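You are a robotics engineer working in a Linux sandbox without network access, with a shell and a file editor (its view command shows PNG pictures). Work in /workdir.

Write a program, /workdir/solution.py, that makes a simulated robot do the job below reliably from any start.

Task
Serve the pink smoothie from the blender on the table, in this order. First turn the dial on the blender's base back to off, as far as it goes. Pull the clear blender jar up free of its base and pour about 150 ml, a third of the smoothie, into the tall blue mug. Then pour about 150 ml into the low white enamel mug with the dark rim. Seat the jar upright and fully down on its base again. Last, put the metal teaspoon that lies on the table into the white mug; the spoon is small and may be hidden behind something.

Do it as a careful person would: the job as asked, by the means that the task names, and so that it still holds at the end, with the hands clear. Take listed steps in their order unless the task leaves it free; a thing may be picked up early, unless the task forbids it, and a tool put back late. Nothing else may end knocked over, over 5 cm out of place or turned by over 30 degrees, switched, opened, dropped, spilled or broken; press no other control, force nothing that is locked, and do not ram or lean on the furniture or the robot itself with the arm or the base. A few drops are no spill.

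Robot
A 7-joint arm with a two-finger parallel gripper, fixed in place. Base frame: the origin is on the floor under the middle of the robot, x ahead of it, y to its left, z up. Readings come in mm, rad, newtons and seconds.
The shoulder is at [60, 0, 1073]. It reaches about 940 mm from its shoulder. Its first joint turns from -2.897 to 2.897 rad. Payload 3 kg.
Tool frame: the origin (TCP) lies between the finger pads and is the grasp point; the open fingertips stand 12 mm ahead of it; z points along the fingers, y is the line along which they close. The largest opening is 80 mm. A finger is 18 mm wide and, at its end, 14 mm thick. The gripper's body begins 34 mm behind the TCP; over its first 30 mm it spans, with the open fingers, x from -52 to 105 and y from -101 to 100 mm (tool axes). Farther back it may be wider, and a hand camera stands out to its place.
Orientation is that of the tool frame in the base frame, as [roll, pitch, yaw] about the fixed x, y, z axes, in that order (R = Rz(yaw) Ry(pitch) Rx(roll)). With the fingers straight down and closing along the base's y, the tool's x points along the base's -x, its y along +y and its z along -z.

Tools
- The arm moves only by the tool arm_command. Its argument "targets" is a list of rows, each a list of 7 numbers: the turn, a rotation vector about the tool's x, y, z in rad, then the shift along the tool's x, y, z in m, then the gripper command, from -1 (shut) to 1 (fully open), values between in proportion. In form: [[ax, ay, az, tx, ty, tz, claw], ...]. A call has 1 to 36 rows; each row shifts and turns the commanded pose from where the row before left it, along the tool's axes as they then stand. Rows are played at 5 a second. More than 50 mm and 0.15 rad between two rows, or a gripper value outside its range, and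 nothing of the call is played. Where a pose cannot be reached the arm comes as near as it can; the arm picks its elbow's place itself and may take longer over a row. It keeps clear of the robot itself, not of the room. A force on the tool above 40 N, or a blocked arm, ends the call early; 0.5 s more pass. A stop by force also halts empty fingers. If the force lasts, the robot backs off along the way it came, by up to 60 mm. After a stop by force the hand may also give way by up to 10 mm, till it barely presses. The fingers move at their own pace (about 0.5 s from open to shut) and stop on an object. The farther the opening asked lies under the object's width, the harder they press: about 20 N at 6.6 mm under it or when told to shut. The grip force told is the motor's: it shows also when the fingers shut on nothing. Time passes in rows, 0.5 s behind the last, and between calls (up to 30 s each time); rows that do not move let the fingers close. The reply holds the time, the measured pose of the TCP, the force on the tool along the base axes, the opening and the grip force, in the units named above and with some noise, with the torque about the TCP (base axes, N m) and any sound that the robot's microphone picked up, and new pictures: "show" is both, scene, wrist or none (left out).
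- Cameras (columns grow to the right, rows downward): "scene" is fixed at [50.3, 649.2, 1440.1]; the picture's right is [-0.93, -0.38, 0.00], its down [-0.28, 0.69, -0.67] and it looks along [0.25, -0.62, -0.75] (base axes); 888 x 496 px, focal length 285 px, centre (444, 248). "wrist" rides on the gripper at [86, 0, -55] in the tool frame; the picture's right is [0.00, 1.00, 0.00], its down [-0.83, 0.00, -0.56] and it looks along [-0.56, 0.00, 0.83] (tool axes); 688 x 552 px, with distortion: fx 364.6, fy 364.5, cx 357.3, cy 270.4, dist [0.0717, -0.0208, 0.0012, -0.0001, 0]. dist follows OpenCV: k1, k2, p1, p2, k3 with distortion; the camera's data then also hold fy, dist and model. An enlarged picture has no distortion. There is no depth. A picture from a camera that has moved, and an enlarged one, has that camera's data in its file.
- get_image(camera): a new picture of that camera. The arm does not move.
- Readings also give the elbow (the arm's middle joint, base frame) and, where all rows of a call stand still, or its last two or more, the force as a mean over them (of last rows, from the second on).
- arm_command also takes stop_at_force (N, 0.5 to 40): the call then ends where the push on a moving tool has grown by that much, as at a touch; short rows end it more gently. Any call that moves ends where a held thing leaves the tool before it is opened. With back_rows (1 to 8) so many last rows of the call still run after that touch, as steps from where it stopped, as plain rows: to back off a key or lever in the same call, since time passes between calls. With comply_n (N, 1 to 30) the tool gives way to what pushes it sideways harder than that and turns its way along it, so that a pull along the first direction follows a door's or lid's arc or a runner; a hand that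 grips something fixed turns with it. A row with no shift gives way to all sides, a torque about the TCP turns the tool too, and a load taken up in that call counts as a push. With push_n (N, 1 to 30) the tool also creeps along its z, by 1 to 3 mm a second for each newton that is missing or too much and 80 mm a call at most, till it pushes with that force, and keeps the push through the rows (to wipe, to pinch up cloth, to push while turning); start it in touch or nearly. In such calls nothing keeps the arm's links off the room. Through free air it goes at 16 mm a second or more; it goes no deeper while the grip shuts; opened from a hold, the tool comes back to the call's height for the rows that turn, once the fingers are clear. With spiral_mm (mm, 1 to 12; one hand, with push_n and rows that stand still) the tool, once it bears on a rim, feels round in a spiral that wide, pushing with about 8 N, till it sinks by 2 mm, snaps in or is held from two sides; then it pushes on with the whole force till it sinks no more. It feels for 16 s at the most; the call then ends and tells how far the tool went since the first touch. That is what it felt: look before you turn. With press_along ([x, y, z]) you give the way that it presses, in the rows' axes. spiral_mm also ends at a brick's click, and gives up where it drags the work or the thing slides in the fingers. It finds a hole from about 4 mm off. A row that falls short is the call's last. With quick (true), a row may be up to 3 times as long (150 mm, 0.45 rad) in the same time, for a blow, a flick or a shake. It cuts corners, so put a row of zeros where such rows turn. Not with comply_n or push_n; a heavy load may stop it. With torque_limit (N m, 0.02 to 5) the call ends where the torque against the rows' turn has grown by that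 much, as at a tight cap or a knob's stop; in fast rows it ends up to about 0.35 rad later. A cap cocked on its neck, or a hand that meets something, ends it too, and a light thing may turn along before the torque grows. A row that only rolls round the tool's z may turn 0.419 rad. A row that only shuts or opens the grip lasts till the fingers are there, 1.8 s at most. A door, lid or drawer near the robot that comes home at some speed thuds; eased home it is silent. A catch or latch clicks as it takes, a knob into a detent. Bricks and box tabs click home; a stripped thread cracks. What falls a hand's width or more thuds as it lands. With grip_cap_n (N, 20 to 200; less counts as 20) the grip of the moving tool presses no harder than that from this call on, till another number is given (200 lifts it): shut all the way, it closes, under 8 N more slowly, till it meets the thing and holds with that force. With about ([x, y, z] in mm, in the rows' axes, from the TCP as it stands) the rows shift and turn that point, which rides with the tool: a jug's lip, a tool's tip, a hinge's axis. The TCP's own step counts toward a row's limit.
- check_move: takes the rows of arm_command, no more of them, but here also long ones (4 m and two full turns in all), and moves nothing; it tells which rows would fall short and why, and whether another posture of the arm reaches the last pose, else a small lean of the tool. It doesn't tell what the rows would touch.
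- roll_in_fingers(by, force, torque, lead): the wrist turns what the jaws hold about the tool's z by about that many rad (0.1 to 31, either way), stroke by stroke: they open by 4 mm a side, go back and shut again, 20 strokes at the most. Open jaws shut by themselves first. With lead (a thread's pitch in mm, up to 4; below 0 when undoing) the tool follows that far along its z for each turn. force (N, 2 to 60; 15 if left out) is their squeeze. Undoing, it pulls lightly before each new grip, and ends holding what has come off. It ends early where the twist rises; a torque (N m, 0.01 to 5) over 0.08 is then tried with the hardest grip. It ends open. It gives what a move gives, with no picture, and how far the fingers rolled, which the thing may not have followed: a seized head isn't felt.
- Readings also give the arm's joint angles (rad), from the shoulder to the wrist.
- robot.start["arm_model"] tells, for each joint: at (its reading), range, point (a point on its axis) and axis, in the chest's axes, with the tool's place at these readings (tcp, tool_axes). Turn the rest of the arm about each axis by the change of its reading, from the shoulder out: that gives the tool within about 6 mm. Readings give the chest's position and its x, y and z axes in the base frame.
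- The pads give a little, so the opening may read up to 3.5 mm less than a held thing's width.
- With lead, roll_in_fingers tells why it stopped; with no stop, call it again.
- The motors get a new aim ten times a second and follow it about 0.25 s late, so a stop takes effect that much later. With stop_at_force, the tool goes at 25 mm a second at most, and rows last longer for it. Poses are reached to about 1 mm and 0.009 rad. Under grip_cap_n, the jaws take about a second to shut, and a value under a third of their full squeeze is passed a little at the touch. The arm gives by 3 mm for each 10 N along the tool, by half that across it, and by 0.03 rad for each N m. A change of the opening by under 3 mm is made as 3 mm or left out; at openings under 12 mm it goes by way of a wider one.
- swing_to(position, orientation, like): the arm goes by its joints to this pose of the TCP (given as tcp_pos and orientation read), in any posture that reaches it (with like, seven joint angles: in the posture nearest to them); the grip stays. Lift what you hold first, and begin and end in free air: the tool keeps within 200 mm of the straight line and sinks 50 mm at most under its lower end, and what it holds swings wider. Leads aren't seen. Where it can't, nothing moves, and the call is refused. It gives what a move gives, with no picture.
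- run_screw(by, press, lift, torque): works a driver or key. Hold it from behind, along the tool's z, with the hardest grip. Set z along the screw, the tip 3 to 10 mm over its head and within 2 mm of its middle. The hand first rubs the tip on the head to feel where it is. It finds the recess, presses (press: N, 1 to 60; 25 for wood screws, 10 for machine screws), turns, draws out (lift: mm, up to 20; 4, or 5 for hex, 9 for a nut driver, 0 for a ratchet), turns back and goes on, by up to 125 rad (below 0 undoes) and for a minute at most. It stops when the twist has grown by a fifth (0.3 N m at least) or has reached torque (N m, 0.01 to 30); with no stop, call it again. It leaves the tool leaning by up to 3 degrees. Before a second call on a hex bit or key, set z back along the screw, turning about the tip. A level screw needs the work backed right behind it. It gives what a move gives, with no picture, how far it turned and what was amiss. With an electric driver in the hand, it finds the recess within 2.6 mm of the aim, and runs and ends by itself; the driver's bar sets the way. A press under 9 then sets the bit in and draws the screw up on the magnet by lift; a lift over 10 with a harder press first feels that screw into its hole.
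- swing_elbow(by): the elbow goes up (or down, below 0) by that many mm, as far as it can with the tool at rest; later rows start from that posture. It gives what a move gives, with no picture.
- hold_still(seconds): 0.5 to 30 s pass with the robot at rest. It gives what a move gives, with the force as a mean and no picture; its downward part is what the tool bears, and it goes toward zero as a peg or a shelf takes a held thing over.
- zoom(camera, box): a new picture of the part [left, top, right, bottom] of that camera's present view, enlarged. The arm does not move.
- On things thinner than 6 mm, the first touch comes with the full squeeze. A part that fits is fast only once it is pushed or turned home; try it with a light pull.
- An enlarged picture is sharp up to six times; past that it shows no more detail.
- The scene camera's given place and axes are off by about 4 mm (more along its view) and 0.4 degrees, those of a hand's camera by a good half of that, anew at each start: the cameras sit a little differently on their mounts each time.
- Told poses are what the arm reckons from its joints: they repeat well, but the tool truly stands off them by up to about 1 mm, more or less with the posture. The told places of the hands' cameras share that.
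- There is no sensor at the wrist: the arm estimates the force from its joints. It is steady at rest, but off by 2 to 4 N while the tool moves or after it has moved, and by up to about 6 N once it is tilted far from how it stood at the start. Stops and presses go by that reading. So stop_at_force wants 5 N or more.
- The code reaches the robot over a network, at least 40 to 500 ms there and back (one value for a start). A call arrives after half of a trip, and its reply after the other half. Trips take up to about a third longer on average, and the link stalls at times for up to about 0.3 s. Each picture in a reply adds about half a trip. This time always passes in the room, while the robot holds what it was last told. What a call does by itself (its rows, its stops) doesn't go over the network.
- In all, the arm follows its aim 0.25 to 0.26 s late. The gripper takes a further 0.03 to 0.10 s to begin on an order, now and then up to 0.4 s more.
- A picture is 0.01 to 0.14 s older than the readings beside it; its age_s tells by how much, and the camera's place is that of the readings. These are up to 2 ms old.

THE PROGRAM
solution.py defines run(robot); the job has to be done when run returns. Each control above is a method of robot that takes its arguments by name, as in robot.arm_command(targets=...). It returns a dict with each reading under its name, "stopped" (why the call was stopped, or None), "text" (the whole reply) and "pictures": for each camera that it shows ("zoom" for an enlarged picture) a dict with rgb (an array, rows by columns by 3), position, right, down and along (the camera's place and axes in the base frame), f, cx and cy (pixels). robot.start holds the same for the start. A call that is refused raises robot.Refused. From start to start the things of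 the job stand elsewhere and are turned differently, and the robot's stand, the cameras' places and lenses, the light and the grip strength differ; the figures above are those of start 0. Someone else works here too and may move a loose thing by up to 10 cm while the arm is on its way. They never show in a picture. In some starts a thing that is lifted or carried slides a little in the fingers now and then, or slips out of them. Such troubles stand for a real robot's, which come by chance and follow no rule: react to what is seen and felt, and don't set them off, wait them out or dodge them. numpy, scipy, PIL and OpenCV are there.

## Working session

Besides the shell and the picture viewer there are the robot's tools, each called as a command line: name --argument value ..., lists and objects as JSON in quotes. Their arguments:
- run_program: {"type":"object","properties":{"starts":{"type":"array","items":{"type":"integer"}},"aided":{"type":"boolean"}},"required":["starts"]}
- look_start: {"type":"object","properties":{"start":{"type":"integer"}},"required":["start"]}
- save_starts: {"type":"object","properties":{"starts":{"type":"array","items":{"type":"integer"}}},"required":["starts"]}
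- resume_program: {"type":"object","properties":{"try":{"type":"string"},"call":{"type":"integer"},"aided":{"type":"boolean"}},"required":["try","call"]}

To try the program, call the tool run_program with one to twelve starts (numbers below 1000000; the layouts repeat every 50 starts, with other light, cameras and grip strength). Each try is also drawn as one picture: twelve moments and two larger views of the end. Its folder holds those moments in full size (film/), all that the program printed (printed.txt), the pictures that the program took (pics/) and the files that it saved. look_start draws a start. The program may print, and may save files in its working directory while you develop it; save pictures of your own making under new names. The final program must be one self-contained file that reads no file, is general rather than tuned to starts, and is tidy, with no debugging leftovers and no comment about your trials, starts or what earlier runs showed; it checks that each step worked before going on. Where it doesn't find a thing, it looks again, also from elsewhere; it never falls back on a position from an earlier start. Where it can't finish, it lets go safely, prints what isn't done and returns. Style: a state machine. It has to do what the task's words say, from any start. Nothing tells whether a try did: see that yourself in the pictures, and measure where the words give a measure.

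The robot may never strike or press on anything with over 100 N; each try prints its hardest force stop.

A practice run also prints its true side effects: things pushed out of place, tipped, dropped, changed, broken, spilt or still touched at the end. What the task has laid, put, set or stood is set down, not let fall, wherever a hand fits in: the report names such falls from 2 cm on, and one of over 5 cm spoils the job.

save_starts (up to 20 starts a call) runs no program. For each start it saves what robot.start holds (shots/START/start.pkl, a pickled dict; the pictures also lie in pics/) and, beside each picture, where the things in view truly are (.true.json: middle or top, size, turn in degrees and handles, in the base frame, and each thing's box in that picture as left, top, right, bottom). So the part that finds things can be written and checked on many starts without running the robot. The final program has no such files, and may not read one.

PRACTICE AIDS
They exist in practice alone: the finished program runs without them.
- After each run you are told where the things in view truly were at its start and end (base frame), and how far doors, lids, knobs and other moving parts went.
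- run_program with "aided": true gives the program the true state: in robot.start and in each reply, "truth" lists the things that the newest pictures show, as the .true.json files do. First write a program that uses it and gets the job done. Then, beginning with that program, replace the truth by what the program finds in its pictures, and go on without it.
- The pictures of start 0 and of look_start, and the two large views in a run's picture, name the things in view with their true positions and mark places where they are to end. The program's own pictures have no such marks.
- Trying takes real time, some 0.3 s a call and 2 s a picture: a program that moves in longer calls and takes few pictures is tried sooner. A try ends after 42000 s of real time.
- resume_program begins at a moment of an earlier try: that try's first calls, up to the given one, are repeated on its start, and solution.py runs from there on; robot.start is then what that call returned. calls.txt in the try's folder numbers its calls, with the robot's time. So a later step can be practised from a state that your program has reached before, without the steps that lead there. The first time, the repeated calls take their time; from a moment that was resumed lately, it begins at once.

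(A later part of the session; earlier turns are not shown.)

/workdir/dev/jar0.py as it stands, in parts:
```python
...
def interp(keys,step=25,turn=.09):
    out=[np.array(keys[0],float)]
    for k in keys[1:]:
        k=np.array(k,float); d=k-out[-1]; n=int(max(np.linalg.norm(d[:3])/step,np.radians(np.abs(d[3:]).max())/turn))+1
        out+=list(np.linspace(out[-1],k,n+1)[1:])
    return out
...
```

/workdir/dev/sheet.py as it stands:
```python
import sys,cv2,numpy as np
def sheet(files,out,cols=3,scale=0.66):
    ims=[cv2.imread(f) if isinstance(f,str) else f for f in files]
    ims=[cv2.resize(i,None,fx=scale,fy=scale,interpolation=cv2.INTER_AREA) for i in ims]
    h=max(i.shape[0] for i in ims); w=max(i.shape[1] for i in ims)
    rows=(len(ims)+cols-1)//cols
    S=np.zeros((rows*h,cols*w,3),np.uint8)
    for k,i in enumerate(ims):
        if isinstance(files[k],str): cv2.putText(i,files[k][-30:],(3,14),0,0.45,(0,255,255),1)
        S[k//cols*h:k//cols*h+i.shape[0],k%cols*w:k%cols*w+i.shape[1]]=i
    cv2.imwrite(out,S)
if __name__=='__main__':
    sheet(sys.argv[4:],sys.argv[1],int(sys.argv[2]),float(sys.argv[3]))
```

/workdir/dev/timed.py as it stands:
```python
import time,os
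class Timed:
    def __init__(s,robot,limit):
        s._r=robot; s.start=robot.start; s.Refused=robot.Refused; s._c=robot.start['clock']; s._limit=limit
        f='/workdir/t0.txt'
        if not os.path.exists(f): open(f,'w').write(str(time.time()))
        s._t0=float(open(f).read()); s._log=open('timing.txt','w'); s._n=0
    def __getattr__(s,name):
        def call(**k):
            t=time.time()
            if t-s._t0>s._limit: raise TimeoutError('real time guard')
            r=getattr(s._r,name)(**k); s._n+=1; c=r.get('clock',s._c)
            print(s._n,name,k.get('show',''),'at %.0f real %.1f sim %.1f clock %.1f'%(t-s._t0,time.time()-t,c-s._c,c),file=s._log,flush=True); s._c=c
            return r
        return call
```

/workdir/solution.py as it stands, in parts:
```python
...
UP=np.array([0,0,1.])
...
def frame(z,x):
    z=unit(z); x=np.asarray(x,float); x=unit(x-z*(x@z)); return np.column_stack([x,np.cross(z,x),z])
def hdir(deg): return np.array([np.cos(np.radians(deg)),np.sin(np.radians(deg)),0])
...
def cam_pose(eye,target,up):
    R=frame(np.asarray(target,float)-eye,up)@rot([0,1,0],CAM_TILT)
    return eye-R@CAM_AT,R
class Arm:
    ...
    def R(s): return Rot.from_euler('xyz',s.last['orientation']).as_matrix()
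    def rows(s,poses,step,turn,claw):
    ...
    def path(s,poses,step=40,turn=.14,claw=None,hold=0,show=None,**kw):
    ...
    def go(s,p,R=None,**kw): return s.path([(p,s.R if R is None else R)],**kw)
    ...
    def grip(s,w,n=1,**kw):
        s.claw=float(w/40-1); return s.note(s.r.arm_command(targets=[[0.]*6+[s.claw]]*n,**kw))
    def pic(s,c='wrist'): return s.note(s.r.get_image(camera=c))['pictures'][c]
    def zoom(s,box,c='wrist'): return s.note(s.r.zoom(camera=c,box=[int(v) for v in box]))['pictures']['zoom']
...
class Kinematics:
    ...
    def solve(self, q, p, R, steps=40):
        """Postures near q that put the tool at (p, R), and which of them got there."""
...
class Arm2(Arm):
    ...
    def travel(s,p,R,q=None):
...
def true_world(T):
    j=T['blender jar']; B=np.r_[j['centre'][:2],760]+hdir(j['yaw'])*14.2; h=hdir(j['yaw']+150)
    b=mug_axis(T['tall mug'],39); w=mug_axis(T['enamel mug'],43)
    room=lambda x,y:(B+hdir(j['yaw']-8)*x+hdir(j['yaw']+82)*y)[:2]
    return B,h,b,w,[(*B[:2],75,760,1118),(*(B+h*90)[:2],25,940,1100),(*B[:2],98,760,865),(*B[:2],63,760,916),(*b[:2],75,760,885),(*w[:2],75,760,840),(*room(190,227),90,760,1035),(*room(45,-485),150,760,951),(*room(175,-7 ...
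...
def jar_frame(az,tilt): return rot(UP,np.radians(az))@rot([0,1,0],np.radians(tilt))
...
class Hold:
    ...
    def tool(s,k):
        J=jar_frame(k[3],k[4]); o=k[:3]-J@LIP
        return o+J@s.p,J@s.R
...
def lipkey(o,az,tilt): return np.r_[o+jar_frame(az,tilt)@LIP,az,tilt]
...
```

```bash
cd /workdir; cat > /tmp/vol.py <<'E'
import numpy as np
def held(tilt,prof,z0,over=0):
    z=np.linspace(z0,223,400); r=np.interp(z,*np.array(prof).T); t=np.radians(tilt)
    # level plane through the lip
    x=r[-1]-((223-z)*np.cos(t)+over)/np.sin(t); u=np.clip(x/r,-1,1)
    return np.trapezoid(r*r*(np.arccos(u)-u*np.sqrt(1-u*u)),z)/1000
prof=[(5,47),(55,57),(105,60),(165,63),(195,64),(223,71)]
for z0 in (5,10):
    z=np.linspace(z0,63,100); print('V0',np.trapezoid(np.pi*np.interp(z,*np.array(prof).T)**2,z)/1000)
    print([(t,round(held(t,prof,z0))) for t in range(62,90,2)])
    print([(t,round(held(t,prof,z0,3))) for t in range(62,90,2)])
E
python3 /tmp/vol.py
```

```text
V0 508.39658228929363
[(62, 873), (64, 770), (66, 667), (68, 566), (70, 470), (72, 378), (74, 293), (76, 214), (78, 144), (80, 83), (82, 35), (84, 5), (86, 0), (88, 0)]
[(62, 942), (64, 839), (66, 734), (68, 632), (70, 533), (72, 438), (74, 348), (76, 265), (78, 188), (80, 121), (82, 64), (84, 21), (86, 1), (88, 0)]
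V0 472.9556514475325
[(62, 838), (64, 737), (66, 638), (68, 541), (70, 449), (72, 361), (74, 279), (76, 205), (78, 138), (80, 80), (82, 34), (84, 5), (86, 0), (88, 0)]
[(62, 907), (64, 805), (66, 704), (68, 605), (70, 510), (72, 419), (74, 333), (76, 253), (78, 181), (80, 116), (82, 62), (84, 20), (86, 1), (88, 0)]
```

```bash
cd /workdir; cat > dev/e9.py <<'E'
def proj(c,P):
    d=np.asarray(P,float)-c['position']; z=d@c['along']
    return np.array([c['cx']+c['f']*(d@c['right'])/z,c['cy']+c['f']*(d@c['down'])/z])
def run(robot):
    robot=Timed(robot,4200)
    try: job(robot)
    except TimeoutError as e: print(e)
def job(robot):
    a=Arm2(robot); B,h,b,w,a.cyl=true_world(a.truth); sc=robot.start['pictures']['scene']; print(B,b,w,a.q)
    def zw(P,n=75,c=None):
        u=proj(c or a.pic(),P); u=np.clip(u,[n,n*.8],[688-n,552-n*.8]); a.zoom([u[0]-n,u[1]-n*.8,u[0]+n,u[1]+n*.8])
    b0,piv,zg=30,20,1023
    H=Hold(b0,zg); k0=lipkey(B+UP*135,-22,0); G,R=H.tool(k0)
    q,_=a.K.solve(np.array([[1.6,0.85,-0.3,1.73,-1.6,1.9,-0.73]]),G+h*70+UP*20,R)
    a.travel(None,None,q[0]); zw(B+UP*190,120)
    def jar(tag,show='wrist',rows=1):
        a.grip((a.claw+1)*40,rows,show=show); j=a.truth['blender jar']; l=a.last
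        x=a.R[:,0]; z=a.R[:,2]; el=np.degrees(np.arctan2(z[2],x[2]))
        print(tag,'t',l['clock'],'F',l['wrist_force'],'w',l['grip_width'],'tilt',j['tilt'],'rel %.1f'%(el+j['tilt']),'handle in tool',((np.array(j['handles'][0])-a.p)@a.R).round(1),'foot',j['foot_top_z'],'c',j['centre'],flush=True)
    a.go(G+h*50,R,step=20,claw=0)
    a.go(G,R,step=10,hold=1)
    a.grip(0,2); jar('shut')
    E=B+UP*135-h*48
    def pivot(t): return E+h*t*.25+jar_frame(-22,t)@(H.p-[48,0,0])
    arc=[(pivot(t),R) for t in (5,10,15,20)]
    a.path(arc,step=5)
    a.go(pivot(piv)+UP*55,R,step=6); jar('lifted')
    top=a.p
    H=Hold(48.5,zg); k=lipkey(a.p-jar_frame(-22,18.5)@H.p,-22,18.5); kup=k
    def to(*ks,hold=0,show=None,**kw):
        nonlocal k
        a.path([H.tool(x) for x in interp([k,*ks],**kw)[1:]],step=45,hold=hold,show=show); k=ks[-1]
    azb,azw=-45,0
    Lb=b+UP*150-hdir(azb)*12; Lw=w+UP*105-hdir(azw)*12
    to(np.r_[Lb[:2],1150,azb,30],np.r_[Lb+UP*90,azb,50],step=30); to(np.r_[Lb+UP*15,azb,66],step=20); jar('66')
    to(np.r_[Lb,azb,74.3],turn=.03,show='wrist')
    for i in range(3): jar('blue',rows=7)
    to(np.r_[Lb+UP*15,azb,66],turn=.05,hold=3); to(np.r_[Lb+UP*110,azb,60],np.r_[Lw+UP*150,azw,60],step=30); jar('over white')
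    to(np.r_[Lw+UP*20,azw,70],step=25); to(np.r_[Lw,azw,78.3],turn=.03,show='wrist')
    for i in range(3): jar('white',rows=7)
    to(np.r_[Lw+UP*20,azw,70],turn=.05,hold=3); to(np.r_[Lw+UP*150,azw,55],kup+[0,0,60,0,0],kup,step=30); jar('above seat')
    a.go(pivot(piv)+UP*8+h*6,R,step=10); jar('low')
    a.go(pivot(piv-3)+h*3,R,step=5,stop_at_force=15); jar('17')
    a.path([(pivot(t),R) for t in (12,8,4)],step=5,stop_at_force=15); jar('4')
    a.go(G-UP*1,R,step=5,stop_at_force=15); jar('0')
    a.grip(50,2); a.go(G+h*70+UP*20,R,step=20); jar('free'); zw(B+UP*170,120)
    a.go(G+h*90+UP*150,R)
    for m,hgt in ((w,80),(b,125)):
        p,Q=cam_pose(m+UP*(hgt+230),m,[1,0,0]); a.travel(p,Q); zw(m+UP*hgt,90)
E
cat dev/{lib0,skin,kin,plan0,jar0,timed,e9}.py > solution.py; rm -f t0.txt
```

```text
(no output)
```

run_program --starts '[0,50,100]' --aided true

```text
start 0: the program crashed; ended at 2 s after 2 calls; force stops 0; side effects: none; picture: runs/012_start0/film.png
truly, at the start (base frame, mm): blender dial middle [502.0, 413.0, 821.0], turned to 60.0 degrees (shut 0.0, open 60.0); blender jar middle [476.0, 498.0, 1006.0], turned 8.0 degrees; tall mug middle [325.0, 295.0, 823.0], turned 169.0 degrees; enamel mug middle [322.0, 652.0, 800.0], turned 88.0 degrees; coffee spoon middle [341.0, 433.0, 767.0], turned -81.0 degrees
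truly, at the end (base frame, mm): blender dial middle [502.0, 413.0, 821.0], turned to 60.0 degrees (shut 0.0, open 60.0); blender jar middle [476.0, 498.0, 1006.0], turned 8.0 degrees; tall mug middle [325.0, 295.0, 823.0], turned 169.0 degrees; enamel mug middle [322.0, 652.0, 800.0], turned 88.0 degrees; coffee spoon middle [341.0, 433.0, 767.0], turned -81.0 degrees; cordless blender middle [490.0, 500.0, 838.0], turned 8.0 degrees
truly, parts that move: blender dial turns from 0 (shut) to 60 (open) degrees: 60 at the start, 60 to 60 on the way, 60 at the end
[490.06180658 499.97625803 760.        ] [344.14173008 291.27922459 760.        ] [321.44160805 636.00974677 760.        ] [ 1.002 -0.426  0.515  2.108  0.208  1.414  1.445]
  swing 2.3 qerr 0.04
Traceback (most recent call last):
  File "solution.py", line 213, in run
    try: job(robot)
         ~~~^^^^^^^
  File "solution.py", line 222, in job
    a.travel(None,None,q[0]); zw(B+UP*190,120)
    ~~~~~~~~^^^^^^^^^^^^^^^^
  File "solution.py", line 159, in travel
    P,RR=s.K.tool_pose(v[None]); s.swing(P[0],RR[0],v); print('  swing',s.last['clock'],'qerr',np.abs(s.q-v).max().round(3))
                                 ~~~~~~~^^^^^^^^^^^^^^
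  File "solution.py", line 47, in swing
    r=s.note(s.r.swing_to(position=[float(v) for v in p],orientation=[float(v) for v in Rot.from_matrix(R).as_euler('xyz')],**k))
             ~~~~~~~~~~~~^^^^^^^^^^^^^^^^^^^^^^^^^^^^^^^^^^^^^^^^^^^^^^^^^^^^^^^^^^^^^^^^^^^^^^^^^^^^^^^^^^^^^^^^^^^^^^^^^^^^^^^
  File "solution.py", line 204, in call
    r=getattr(s._r,name)(**k); s._n+=1; c=r.get('clock',s._c)
Refused: it found no way there; nothing moved

start 50: the program crashed; ended at 2 s after 2 calls; force stops 0; side effects: none; picture: runs/012_start50/film.png
truly, at the start (base frame, mm): blender dial middle [502.0, 413.0, 821.0], turned to 60.0 degrees (shut 0.0, open 60.0); blender jar middle [476.0, 498.0, 1006.0], turned 8.0 degrees; tall mug middle [325.0, 295.0, 823.0], turned 169.0 degrees; enamel mug middle [322.0, 652.0, 800.0], turned 88.0 degrees; coffee spoon middle [341.0, 433.0, 767.0], turned -81.0 degrees
truly, at the end (base frame, mm): blender dial middle [502.0, 413.0, 821.0], turned to 60.0 degrees (shut 0.0, open 60.0); blender jar middle [476.0, 498.0, 1006.0], turned 8.0 degrees; tall mug middle [325.0, 295.0, 823.0], turned 169.0 degrees; enamel mug middle [322.0, 652.0, 800.0], turned 88.0 degrees; coffee spoon middle [341.0, 433.0, 767.0], turned -81.0 degrees; cordless blender middle [490.0, 500.0, 838.0], turned 8.0 degrees; blender lid middle [485.0, 710.0, 777.0], turned 0.0 degrees
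truly, parts that move: blender dial turns from 0 (shut) to 60 (open) degrees: 60 at the start, 60 to 60 on the way, 60 at the end
[490.06180658 499.97625803 760.        ] [344.14173008 291.27922459 760.        ] [321.44160805 636.00974677 760.        ] [ 0.705 -0.286  0.033  1.981  0.009  1.449  0.735]
  swing 2.0 qerr 0.033
Traceback (most recent call last):
  File "solution.py", line 213, in run
    try: job(robot)
         ~~~^^^^^^^
  File "solution.py", line 222, in job
    a.travel(None,None,q[0]); zw(B+UP*190,120)
    ~~~~~~~~^^^^^^^^^^^^^^^^
  File "solution.py", line 159, in travel
    P,RR=s.K.tool_pose(v[None]); s.swing(P[0],RR[0],v); print('  swing',s.last['clock'],'qerr',np.abs(s.q-v).max().round(3))
                                 ~~~~~~~^^^^^^^^^^^^^^
  File "solution.py", line 47, in swing
    r=s.note(s.r.swing_to(position=[float(v) for v in p],orientation=[float(v) for v in Rot.from_matrix(R).as_euler('xyz')],**k))
             ~~~~~~~~~~~~^^^^^^^^^^^^^^^^^^^^^^^^^^^^^^^^^^^^^^^^^^^^^^^^^^^^^^^^^^^^^^^^^^^^^^^^^^^^^^^^^^^^^^^^^^^^^^^^^^^^^^^
  File "solution.py", line 204, in call
    r=getattr(s._r,name)(**k); s._n+=1; c=r.get('clock',s._c)
Refused: it found no way there; nothing moved

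start 100: the program crashed; ended at 3 s after 2 calls; force stops 0; side effects: none; picture: runs/012_start100/film.png
truly, at the start (base frame, mm): blender dial middle [502.0, 413.0, 821.0], turned to 60.0 degrees (shut 0.0, open 60.0); blender jar middle [476.0, 498.0, 1006.0], turned 8.0 degrees; tall mug middle [325.0, 295.0, 823.0], turned 169.0 degrees; enamel mug middle [322.0, 652.0, 800.0], turned 88.0 degrees; coffee spoon middle [341.0, 433.0, 767.0], turned -81.0 degrees; cordless blender middle [490.0, 500.0, 838.0], turned 8.0 degrees
truly, at the end (base frame, mm): blender dial middle [502.0, 413.0, 821.0], turned to 60.0 degrees (shut 0.0, open 60.0); blender jar middle [476.0, 498.0, 1006.0], turned 8.0 degrees; tall mug middle [325.0, 295.0, 823.0], turned 169.0 degrees; enamel mug middle [322.0, 652.0, 800.0], turned 88.0 degrees; coffee spoon middle [341.0, 433.0, 767.0], turned -81.0 degrees; cordless blender middle [490.0, 500.0, 838.0], turned 8.0 degrees; blender lid middle [485.0, 710.0, 777.0], turned 0.0 degrees
truly, parts that move: blender dial turns from 0 (shut) to 60 (open) degrees: 60 at the start, 60 to 60 on the way, 60 at the end
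[490.06180658 499.97625803 760.        ] [344.14173008 291.27922459 760.        ] [321.44160805 636.00974677 760.        ] [ 1.077 -0.108  0.007  1.847  0.002  1.401  1.084]
  swing 2.2 qerr 0.043
Traceback (most recent call last):
  File "solution.py", line 213, in run
    try: job(robot)
         ~~~^^^^^^^
  File "solution.py", line 222, in job
    a.travel(None,None,q[0]); zw(B+UP*190,120)
    ~~~~~~~~^^^^^^^^^^^^^^^^
  File "solution.py", line 159, in travel
    P,RR=s.K.tool_pose(v[None]); s.swing(P[0],RR[0],v); print('  swing',s.last['clock'],'qerr',np.abs(s.q-v).max().round(3))
                                 ~~~~~~~^^^^^^^^^^^^^^
  File "solution.py", line 47, in swing
    r=s.note(s.r.swing_to(position=[float(v) for v in p],orientation=[float(v) for v in Rot.from_matrix(R).as_euler('xyz')],**k))
             ~~~~~~~~~~~~^^^^^^^^^^^^^^^^^^^^^^^^^^^^^^^^^^^^^^^^^^^^^^^^^^^^^^^^^^^^^^^^^^^^^^^^^^^^^^^^^^^^^^^^^^^^^^^^^^^^^^^
  File "solution.py", line 204, in call
    r=getattr(s._r,name)(**k); s._n+=1; c=r.get('clock',s._c)
Refused: it found no way there; nothing moved
```

```bash
cd /workdir; cat runs/012_*/timing.txt; cat t0.txt; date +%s
```

```text
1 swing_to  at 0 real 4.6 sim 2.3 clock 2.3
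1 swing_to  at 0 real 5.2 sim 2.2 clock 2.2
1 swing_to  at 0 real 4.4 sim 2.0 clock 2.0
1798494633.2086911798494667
```

```bash
cd /workdir; python3 - <<'E'
s=open('dev/e9.py').read()
s=s.replace("""    a.travel(None,None,q[0]); zw(B+UP*190,120)
""","""    q,_=a.K.solve(q,G+h*100+UP*60,frame(-h,UP))
    a.travel(None,None,q[0]); zw(B+UP*190,120)
""")
open('dev/e9.py','w').write(s)
E
cat dev/{lib0,skin,kin,plan0,jar0,timed,e9}.py > solution.py; rm -f t0.txt
```

```text
(no output)
```

run_program --starts '[0,50,100]' --aided true

```text
start 0: the program ran to its end; ended at 78 s after 50 calls; force stops 0; side effects: none; picture: runs/013_start0/film.png
truly, at the start (base frame, mm): blender dial middle [502.0, 413.0, 821.0], turned to 60.0 degrees (shut 0.0, open 60.0); blender jar middle [476.0, 498.0, 1006.0], turned 8.0 degrees; tall mug middle [325.0, 295.0, 823.0], turned 169.0 degrees; enamel mug middle [322.0, 652.0, 800.0], turned 88.0 degrees; coffee spoon middle [341.0, 433.0, 767.0], turned -81.0 degrees
truly, at the end (base frame, mm): blender dial middle [502.0, 413.0, 821.0], turned to 60.0 degrees (shut 0.0, open 60.0); blender jar middle [476.0, 499.0, 1006.0], turned 9.0 degrees; tall mug middle [325.0, 295.0, 823.0], turned 169.0 degrees; enamel mug middle [322.0, 652.0, 800.0], turned 88.0 degrees; coffee spoon middle [341.0, 433.0, 767.0], turned -81.0 degrees; clear wrap middle [336.0, 100.0, 763.0], its own corners [[254.0, 0.0, 760.0], [387.0, -18.0, 761.0], [419.0, 199.0, 760.0], [284.0, 218.0, 762.0]], 97% lying open; cordless blender middle [490.0, 500.0, 838.0], turned 8.0 degrees; casserole lid middle [535.0, 15.0, 919.0], turned 0.0 degrees; glass casserole middle [535.0, 15.0, 828.0], turned 0.0 degrees; clear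 bag middle [665.0, 425.0, 808.0]; ribbed baking dish middle [540.0, -5.0, 799.0], turned 2.0 degrees
truly, parts that move: blender dial turns from 0 (shut) to 60 (open) degrees: 60 at the start, 60 to 60 on the way, 60 at the end
[490.06180658 499.97625803 760.        ] [344.14173008 291.27922459 760.        ] [321.44160805 636.00974677 760.        ] [ 1.002 -0.426  0.515  2.108  0.208  1.414  1.445]
  swing 2.4 qerr 0.079
  swing 4.8 qerr 0.019
shut t 10.4 F [-3.0, 0.7, 1.3] w 16.0 tilt 0 rel 29.6 handle in tool [ 1.  -0.4  0. ] foot [895.0, 1118.0] c [476.0, 498.0, 1006.0]
lifted t 17.6 F [-2.5, 2.0, -7.7] w 16.0 tilt 17 rel 48.2 handle in tool [ 1.4  0.1 -0.6] foot [941.0, 1221.0] c [511.0, 484.0, 1081.0]
66 t 23.8 F [-2.0, -0.7, -9.8] w 16.0 tilt 66 rel 48.3 handle in tool [ 0.9  0.1 -0.4] foot [809.0, 1107.0] c [233.0, 391.0, 958.0]
blue t 27.5 F [-2.2, 0.1, -7.8] w 16.0 tilt 72 rel 45.9 handle in tool [ 0.  -0.1 -0.4] foot [821.0, 1105.0] c [240.0, 385.0, 963.0]
blue t 29.5 F [-2.1, 0.1, -7.6] w 16.0 tilt 72 rel 45.9 handle in tool [-0.1 -0.1 -0.4] foot [821.0, 1105.0] c [240.0, 385.0, 963.0]
blue t 31.6 F [-2.1, 0.1, -7.5] w 16.0 tilt 72 rel 46.0 handle in tool [-0.1 -0.1 -0.4] foot [821.0, 1105.0] c [240.0, 385.0, 963.0]
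over white t 38.1 F [-1.6, -0.8, -9.8] w 16.0 tilt 58 rel 46.1 handle in tool [ 0.3 -0.2  0.3] foot [879.0, 1189.0] c [173.0, 630.0, 1034.0]
white t 43.6 F [-2.2, -0.9, -9.0] w 16.0 tilt 76 rel 46.1 handle in tool [0. 0. 0.] foot [790.0, 1064.0] c [187.0, 630.0, 927.0]
white t 45.7 F [-2.5, -1.0, -8.8] w 16.0 tilt 76 rel 46.1 handle in tool [0. 0. 0.] foot [790.0, 1064.0] c [187.0, 630.0, 927.0]
white t 47.7 F [-2.6, -0.7, -8.7] w 16.0 tilt 76 rel 46.1 handle in tool [-0.1  0.   0. ] foot [790.0, 1064.0] c [187.0, 630.0, 927.0]
above seat t 55.3 F [-5.2, 0.8, -8.1] w 16.0 tilt 18 rel 48.1 handle in tool [ 0.3 -0.1  0.2] foot [938.0, 1221.0] c [511.0, 485.0, 1079.0]
low t 57.8 F [-4.8, -0.4, -7.0] w 16.0 tilt 18 rel 48.1 handle in tool [ 0.8  0.  -0.2] foot [890.0, 1172.0] c [506.0, 486.0, 1031.0]
17 t 59.8 F [-6.1, -0.2, 0.2] w 16.0 tilt 18 rel 48.7 handle in tool [ 1.2 -0.1  0. ] foot [880.0, 1161.0] c [501.0, 488.0, 1020.0]
4 t 63.2 F [-4.8, 1.0, -1.2] w 16.0 tilt 4 rel 33.5 handle in tool [ 0.5 -0.2  0.6] foot [891.0, 1130.0] c [483.0, 496.0, 1011.0]
0 t 65.2 F [-6.2, 2.0, -1.3] w 16.0 tilt 0 rel 29.8 handle in tool [-0.1  0.1  0.9] foot [895.0, 1118.0] c [476.0, 499.0, 1006.0]
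free t 69.5 F [-4.1, 0.6, 0.2] w 49.9 tilt 0 rel 29.8 handle in tool [-51.1  -0.1  51.7] foot [895.0, 1118.0] c [476.0, 499.0, 1006.0]
  swing 73.5 qerr 0.037
  swing 75.7 qerr 0.037
  swing 77.3 qerr 0.045

start 50: the program ran to its end; ended at 76 s after 50 calls; force stops 0; side effects: none; picture: runs/013_start50/film.png
truly, at the start (base frame, mm): blender dial middle [502.0, 413.0, 821.0], turned to 60.0 degrees (shut 0.0, open 60.0); blender jar middle [476.0, 498.0, 1006.0], turned 8.0 degrees; tall mug middle [325.0, 295.0, 823.0], turned 169.0 degrees; enamel mug middle [322.0, 652.0, 800.0], turned 88.0 degrees; coffee spoon middle [341.0, 433.0, 767.0], turned -81.0 degrees
truly, at the end (base frame, mm): blender dial middle [502.0, 413.0, 821.0], turned to 60.0 degrees (shut 0.0, open 60.0); blender jar middle [478.0, 497.0, 1006.0], turned 8.0 degrees; tall mug middle [325.0, 295.0, 823.0], turned 169.0 degrees; enamel mug middle [322.0, 652.0, 800.0], turned 88.0 degrees; coffee spoon middle [341.0, 433.0, 767.0], turned -81.0 degrees; clear wrap middle [336.0, 100.0, 763.0], its own corners [[254.0, 0.0, 760.0], [387.0, -18.0, 761.0], [419.0, 199.0, 760.0], [284.0, 218.0, 762.0]], 97% lying open; cordless blender middle [490.0, 500.0, 838.0], turned 8.0 degrees; casserole lid middle [535.0, 15.0, 919.0], turned 0.0 degrees; glass casserole middle [535.0, 15.0, 828.0], turned 0.0 degrees; napkin ring middle [639.0, 425.0, 777.0], turned 0.0 degrees; clear bag middle [665.0, 425.0, 808.0]; ribbed baking dish middle [540.0, -5.0, 799.0], turned 2.0 degrees
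truly, parts that move: blender dial turns from 0 (shut) to 60 (open) degrees: 60 at the start, 60 to 60 on the way, 60 at the end
[490.06180658 499.97625803 760.        ] [344.14173008 291.27922459 760.        ] [321.44160805 636.00974677 760.        ] [ 0.705 -0.286  0.033  1.981  0.009  1.449  0.735]
  swing 1.9 qerr 0.228
  swing 3.8 qerr 0.024
shut t 9.6 F [2.9, -1.1, -2.0] w 15.8 tilt 0 rel 29.9 handle in tool [ 0.  -0.3 -1. ] foot [895.0, 1118.0] c [476.0, 498.0, 1006.0]
lifted t 16.7 F [3.7, -1.4, -12.6] w 16.0 tilt 15 rel 46.6 handle in tool [ 0.3  0.3 -1.2] foot [944.0, 1219.0] c [513.0, 482.0, 1082.0]
66 t 23.2 F [4.8, -1.2, -10.6] w 16.0 tilt 64 rel 46.4 handle in tool [ 0.9  0.2 -0.9] foot [809.0, 1110.0] c [234.0, 390.0, 959.0]
blue t 26.8 F [2.4, 1.0, -11.1] w 16.0 tilt 73 rel 47.3 handle in tool [ 0.6  0.4 -1.3] foot [821.0, 1104.0] c [239.0, 385.0, 963.0]
blue t 28.9 F [2.4, 1.0, -10.9] w 16.0 tilt 73 rel 47.3 handle in tool [ 0.6  0.4 -1.3] foot [821.0, 1104.0] c [239.0, 385.0, 963.0]
blue t 30.9 F [2.4, 1.0, -10.8] w 16.0 tilt 73 rel 47.3 handle in tool [ 0.6  0.4 -1.3] foot [821.0, 1105.0] c [239.0, 385.0, 963.0]
over white t 37.2 F [2.7, -0.4, -12.4] w 16.0 tilt 58 rel 46.6 handle in tool [ 0.3 -0.1 -0.7] foot [879.0, 1189.0] c [171.0, 628.0, 1034.0]
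white t 42.6 F [2.0, -1.4, -10.8] w 16.0 tilt 73 rel 43.0 handle in tool [0.9 0.1 0.6] foot [785.0, 1068.0] c [192.0, 628.0, 927.0]
white t 44.6 F [2.0, -1.3, -10.8] w 16.0 tilt 73 rel 43.0 handle in tool [0.9 0.1 0.6] foot [785.0, 1068.0] c [192.0, 628.0, 927.0]
white t 46.6 F [2.0, -1.4, -10.9] w 16.0 tilt 73 rel 43.0 handle in tool [0.9 0.1 0.6] foot [785.0, 1068.0] c [192.0, 628.0, 927.0]
above seat t 54.1 F [2.3, -1.1, -11.8] w 16.0 tilt 17 rel 47.0 handle in tool [ 0.1 -0.1  0.8] foot [939.0, 1219.0] c [513.0, 482.0, 1079.0]
low t 56.6 F [3.6, -1.9, -11.5] w 16.0 tilt 17 rel 47.0 handle in tool [ 0.1 -0.4  0. ] foot [892.0, 1173.0] c [507.0, 485.0, 1033.0]
17 t 58.6 F [2.5, -0.4, -5.2] w 16.0 tilt 17 rel 47.6 handle in tool [0.2 0.1 0.4] foot [881.0, 1159.0] c [502.0, 487.0, 1020.0]
4 t 61.8 F [2.5, 0.7, -0.3] w 15.8 tilt 4 rel 35.5 handle in tool [ 0.1 -0.4  0.5] foot [891.0, 1131.0] c [483.0, 495.0, 1011.0]
0 t 63.8 F [2.0, 1.0, 0.3] w 15.8 tilt 0 rel 29.7 handle in tool [-1.2  0.3  1.2] foot [895.0, 1118.0] c [477.0, 498.0, 1006.0]
free t 68.5 F [3.9, -0.1, -2.3] w 49.8 tilt 0 rel 27.7 handle in tool [-52.9   0.7  54.8] foot [895.0, 1118.0] c [478.0, 497.0, 1006.0]
  swing 72.3 qerr 0.039
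  swing 74.4 qerr 0.006
  swing 76.2 qerr 0.042

start 100: the program ran to its end; ended at 83 s after 50 calls; force stops 0; side effects: none; picture: runs/013_start100/film.png
truly, at the start (base frame, mm): blender dial middle [502.0, 413.0, 821.0], turned to 60.0 degrees (shut 0.0, open 60.0); blender jar middle [476.0, 498.0, 1006.0], turned 8.0 degrees; tall mug middle [325.0, 295.0, 823.0], turned 169.0 degrees; enamel mug middle [322.0, 652.0, 800.0], turned 88.0 degrees; coffee spoon middle [341.0, 433.0, 767.0], turned -81.0 degrees; cordless blender middle [490.0, 500.0, 838.0], turned 8.0 degrees
truly, at the end (base frame, mm): blender dial middle [502.0, 413.0, 821.0], turned to 60.0 degrees (shut 0.0, open 60.0); blender jar middle [478.0, 498.0, 1006.0], turned 9.0 degrees; tall mug middle [325.0, 295.0, 823.0], turned 169.0 degrees; enamel mug middle [322.0, 652.0, 800.0], turned 88.0 degrees; coffee spoon middle [341.0, 433.0, 767.0], turned -81.0 degrees; clear wrap middle [336.0, 100.0, 763.0], its own corners [[254.0, 0.0, 760.0], [387.0, -18.0, 761.0], [419.0, 199.0, 760.0], [284.0, 218.0, 762.0]], 97% lying open; cordless blender middle [490.0, 500.0, 838.0], turned 8.0 degrees; casserole lid middle [535.0, 15.0, 919.0], turned 0.0 degrees; glass casserole middle [535.0, 15.0, 828.0], turned 0.0 degrees; napkin ring middle [639.0, 425.0, 777.0], turned 0.0 degrees; clear bag middle [665.0, 425.0, 808.0]; ribbed baking dish middle [540.0, -5.0, 799.0], turned 2.0 degrees
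truly, parts that move: blender dial turns from 0 (shut) to 60 (open) degrees: 60 at the start, 60 to 60 on the way, 60 at the end
[490.06180658 499.97625803 760.        ] [344.14173008 291.27922459 760.        ] [321.44160805 636.00974677 760.        ] [ 1.077 -0.108  0.007  1.847  0.002  1.401  1.084]
  swing 2.2 qerr 0.07
  swing 4.4 qerr 0.036
shut t 10.8 F [0.0, 4.9, 0.0] w 16.0 tilt 0 rel 30.3 handle in tool [ 0.7 -0.3 -1.1] foot [895.0, 1118.0] c [475.0, 498.0, 1006.0]
lifted t 18.4 F [0.4, 6.0, -11.4] w 16.0 tilt 15 rel 46.9 handle in tool [ 0.1  0.6 -1.1] foot [947.0, 1220.0] c [513.0, 483.0, 1083.0]
66 t 24.9 F [-0.1, 1.9, -12.1] w 16.0 tilt 64 rel 46.1 handle in tool [ 0.8  0.1 -0.7] foot [809.0, 1110.0] c [235.0, 390.0, 959.0]
blue t 28.9 F [-0.9, -0.4, -10.9] w 16.0 tilt 72 rel 46.2 handle in tool [ 0.8 -0.1 -0.9] foot [820.0, 1105.0] c [240.0, 386.0, 963.0]
blue t 31.1 F [-1.2, 0.3, -10.5] w 16.0 tilt 73 rel 46.8 handle in tool [ 0.5 -0.1 -0.9] foot [821.0, 1105.0] c [239.0, 386.0, 963.0]
blue t 33.2 F [-1.2, 0.4, -10.4] w 16.0 tilt 73 rel 46.8 handle in tool [ 0.5 -0.1 -0.9] foot [821.0, 1105.0] c [239.0, 386.0, 963.0]
over white t 40.0 F [-0.9, 2.1, -7.4] w 16.0 tilt 58 rel 46.5 handle in tool [-0.1  0.2 -1.5] foot [878.0, 1189.0] c [172.0, 628.0, 1034.0]
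white t 46.0 F [0.4, 2.1, -8.5] w 16.0 tilt 73 rel 42.8 handle in tool [ 0.2  0.1 -0.4] foot [786.0, 1067.0] c [191.0, 629.0, 927.0]
white t 48.2 F [0.4, 2.1, -8.4] w 16.0 tilt 73 rel 42.8 handle in tool [ 0.3  0.1 -0.3] foot [786.0, 1067.0] c [191.0, 629.0, 927.0]
white t 50.4 F [0.5, 2.1, -8.5] w 16.0 tilt 73 rel 42.8 handle in tool [ 0.2  0.1 -0.4] foot [786.0, 1067.0] c [191.0, 629.0, 927.0]
above seat t 58.3 F [-1.1, 4.4, -10.1] w 16.0 tilt 17 rel 47.3 handle in tool [-0.  -0.4  0.1] foot [941.0, 1221.0] c [512.0, 484.0, 1081.0]
low t 61.1 F [0.3, 2.4, -7.6] w 16.0 tilt 17 rel 47.1 handle in tool [-0.3 -0.1  0.1] foot [892.0, 1172.0] c [506.0, 486.0, 1032.0]
17 t 63.4 F [-1.1, 5.2, -5.3] w 16.0 tilt 17 rel 47.2 handle in tool [ 0.1  0.6 -0.5] foot [880.0, 1160.0] c [502.0, 488.0, 1020.0]
4 t 66.9 F [-1.4, 3.3, 1.7] w 16.0 tilt 4 rel 35.1 handle in tool [-0.4  0.3  1.2] foot [891.0, 1130.0] c [483.0, 496.0, 1011.0]
0 t 69.1 F [-0.9, 5.9, 1.3] w 15.7 tilt 0 rel 29.9 handle in tool [-0.5  0.1  0.3] foot [895.0, 1118.0] c [478.0, 499.0, 1006.0]
free t 73.8 F [0.2, 2.5, -1.1] w 49.9 tilt 0 rel 28.1 handle in tool [-52.2  -0.5  54.6] foot [895.0, 1118.0] c [478.0, 498.0, 1006.0]
  swing 78.3 qerr 0.04
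  swing 80.7 qerr 0.036
  swing 82.4 qerr 0.042
```

```bash
cd /workdir; cat runs/013_start0/timing.txt; tail -n2 runs/013_start{50,100}/timing.txt; for s in 0 50 100; do mkdir -p keep/013_$s; cp runs/013_start$s/pics/* keep/013_$s/; done
```

```text
1 swing_to  at 0 real 3.7 sim 2.4 clock 2.4
2 swing_to  at 4 real 3.9 sim 2.4 clock 4.8
3 get_image  at 8 real 1.8 sim 0.0 clock 4.8
4 zoom  at 9 real 1.3 sim 0.0 clock 4.8
5 arm_command  at 11 real 2.9 sim 1.6 clock 6.4
6 arm_command  at 14 real 4.2 sim 2.0 clock 8.4
7 arm_command  at 18 real 2.8 sim 1.2 clock 9.6
8 arm_command wrist at 21 real 3.8 sim 0.8 clock 10.4
9 arm_command  at 24 real 11.6 sim 3.8 clock 14.2
10 arm_command  at 36 real 8.1 sim 2.6 clock 16.8
11 arm_command wrist at 44 real 3.1 sim 0.8 clock 17.6
12 arm_command  at 47 real 11.3 sim 4.0 clock 21.6
13 arm_command  at 59 real 34.5 sim 1.4 clock 23.0
14 arm_command wrist at 93 real 52.5 sim 0.8 clock 23.8
15 arm_command wrist at 146 real 99.8 sim 1.7 clock 25.5
16 arm_command wrist at 245 real 159.9 sim 2.0 clock 27.5
17 arm_command wrist at 405 real 181.9 sim 2.0 clock 29.5
18 arm_command wrist at 587 real 158.9 sim 2.1 clock 31.6
19 arm_command  at 746 real 123.0 sim 1.8 clock 33.4
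20 arm_command  at 869 real 154.3 sim 4.0 clock 37.4
21 arm_command wrist at 1023 real 5.3 sim 0.7 clock 38.1
22 arm_command  at 1029 real 60.3 sim 1.9 clock 40.0
23 arm_command wrist at 1089 real 98.5 sim 1.6 clock 41.6
24 arm_command wrist at 1188 real 131.8 sim 2.0 clock 43.6
25 arm_command wrist at 1319 real 145.8 sim 2.1 clock 45.7
26 arm_command wrist at 1465 real 139.2 sim 2.0 clock 47.7
27 arm_command  at 1604 real 111.4 sim 1.9 clock 49.6
28 arm_command  at 1716 real 54.9 sim 4.9 clock 54.5
29 arm_command wrist at 1771 real 6.4 sim 0.8 clock 55.3
30 arm_command  at 1777 real 6.5 sim 1.7 clock 57.0
31 arm_command wrist at 1784 real 5.1 sim 0.8 clock 57.8
32 arm_command  at 1789 real 5.8 sim 1.2 clock 59.0
33 arm_command wrist at 1795 real 5.4 sim 0.8 clock 59.8
34 arm_command  at 1800 real 10.0 sim 2.6 clock 62.4
35 arm_command wrist at 1810 real 4.6 sim 0.8 clock 63.2
36 arm_command  at 1815 real 4.1 sim 1.3 clock 64.5
37 arm_command wrist at 1819 real 4.4 sim 0.7 clock 65.2
38 arm_command  at 1823 real 7.4 sim 2.1 clock 67.3
39 arm_command  at 1830 real 4.1 sim 1.4 clock 68.7
40 arm_command wrist at 1835 real 4.1 sim 0.8 clock 69.5
41 get_image  at 1839 real 2.0 sim 0.0 clock 69.5
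42 zoom  at 1841 real 1.7 sim 0.0 clock 69.5
43 arm_command  at 1842 real 3.4 sim 1.7 clock 71.2
44 swing_to  at 1846 real 6.5 sim 2.3 clock 73.5
45 get_image  at 1852 real 2.2 sim 0.0 clock 73.5
46 zoom  at 1855 real 1.7 sim 0.0 clock 73.5
47 swing_to  at 1856 real 5.6 sim 2.2 clock 75.7
48 swing_to  at 1862 real 4.6 sim 1.6 clock 77.3
49 get_image  at 1867 real 2.3 sim 0.0 clock 77.3
50 zoom  at 1869 real 1.9 sim 0.0 clock 77.3
==> runs/013_start50/timing.txt <==
49 get_image  at 2192 real 2.5 sim 0.0 clock 76.2
50 zoom  at 2194 real 2.6 sim 0.0 clock 76.2

==> runs/013_start100/timing.txt <==
49 get_image  at 2043 real 2.1 sim 0.0 clock 82.4
50 zoom  at 2045 real 1.9 sim 0.0 clock 82.4
```

```bash
cd /workdir
ls keep/013_0 | tr '\n' ' '; python3 dev/sheet.py /tmp/a.jpg 3 0.62 $(for i in 2 1; do for s in 0 50 100; do ls keep/013_$s/*zoom.png | tail -n $i | head -1; done; done) $(for s in 0 50 100; do ls keep/013_$s/*zoom.png | head -1; done)
```

```text
000_scene.json 000_scene.png 000_wrist.json 000_wrist.png 003_wrist.json 003_wrist.png 004_zoom.json 004_zoom.png 009_wrist.json 009_wrist.png 013_wrist.json 013_wrist.png 017_wrist.json 017_wrist.png 018_wrist.json 018_wrist.png 019_wrist.json 019_wrist.png 021_wrist.json 021_wrist.png 022_wrist.json 022_wrist.png 026_wrist.json 026_wrist.png 029_wrist.json 029_wrist.png 030_wrist.json 030_wrist.png 031_wrist.json 031_wrist.png 033_wrist.json 033_wrist.png 037_wrist.json 037_wrist.png 039_wrist.json 039_wrist.png 041_wrist.json 041_wrist.png 044_wrist.json 044_wrist.png 046_wrist.json 046_wrist.png 050_wrist.json 050_wrist.png 051_wrist.json 051_wrist.png 052_zoom.json 052_zoom.png 056_wrist.json 056_wrist.png 057_zoom.json 057_zoom.png 061_wrist.json 061_wrist.png 062_zoom.json 062_zoom.png 
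```

View /tmp/a.jpg

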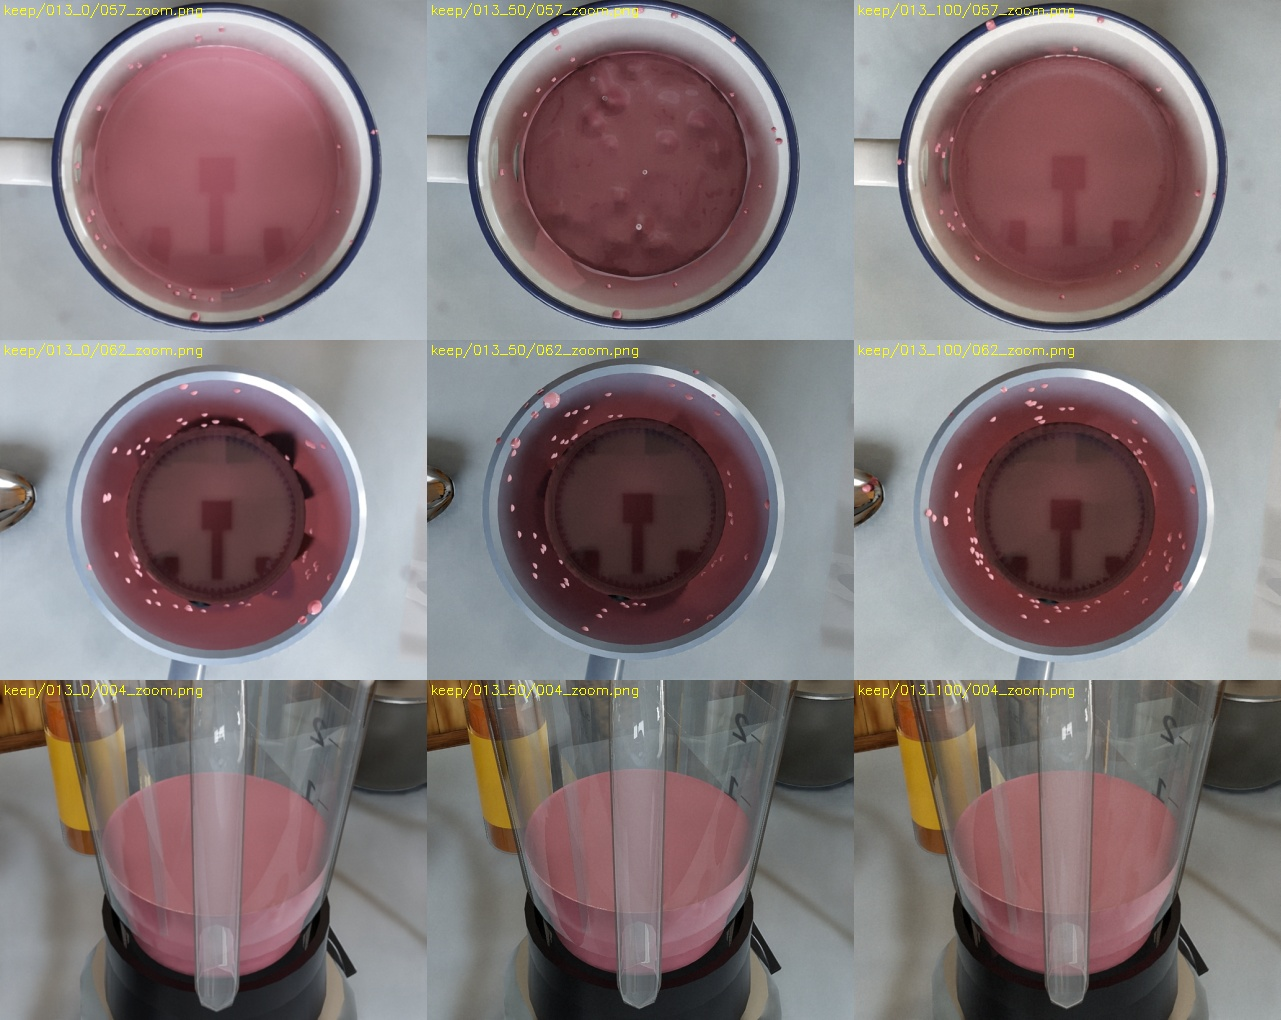

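```bash
cd /workdir; python3 - <<'E'
import sys; sys.path.insert(0,'dev')
from sheet import *
ims=[]
for s in (0,50,100):
    for n in (13,17,18,19,22,29,30,33):
        im=cv2.imread(f'keep/013_{s}/{n:03d}_wrist.png')[100:420,220:500].copy(); cv2.putText(im,f'{s} {n}',(3,20),0,.7,(0,255,255),2); ims.append(im)
sheet(ims,'/tmp/a.jpg',8,.85)
E
```

```text
(no output)
```

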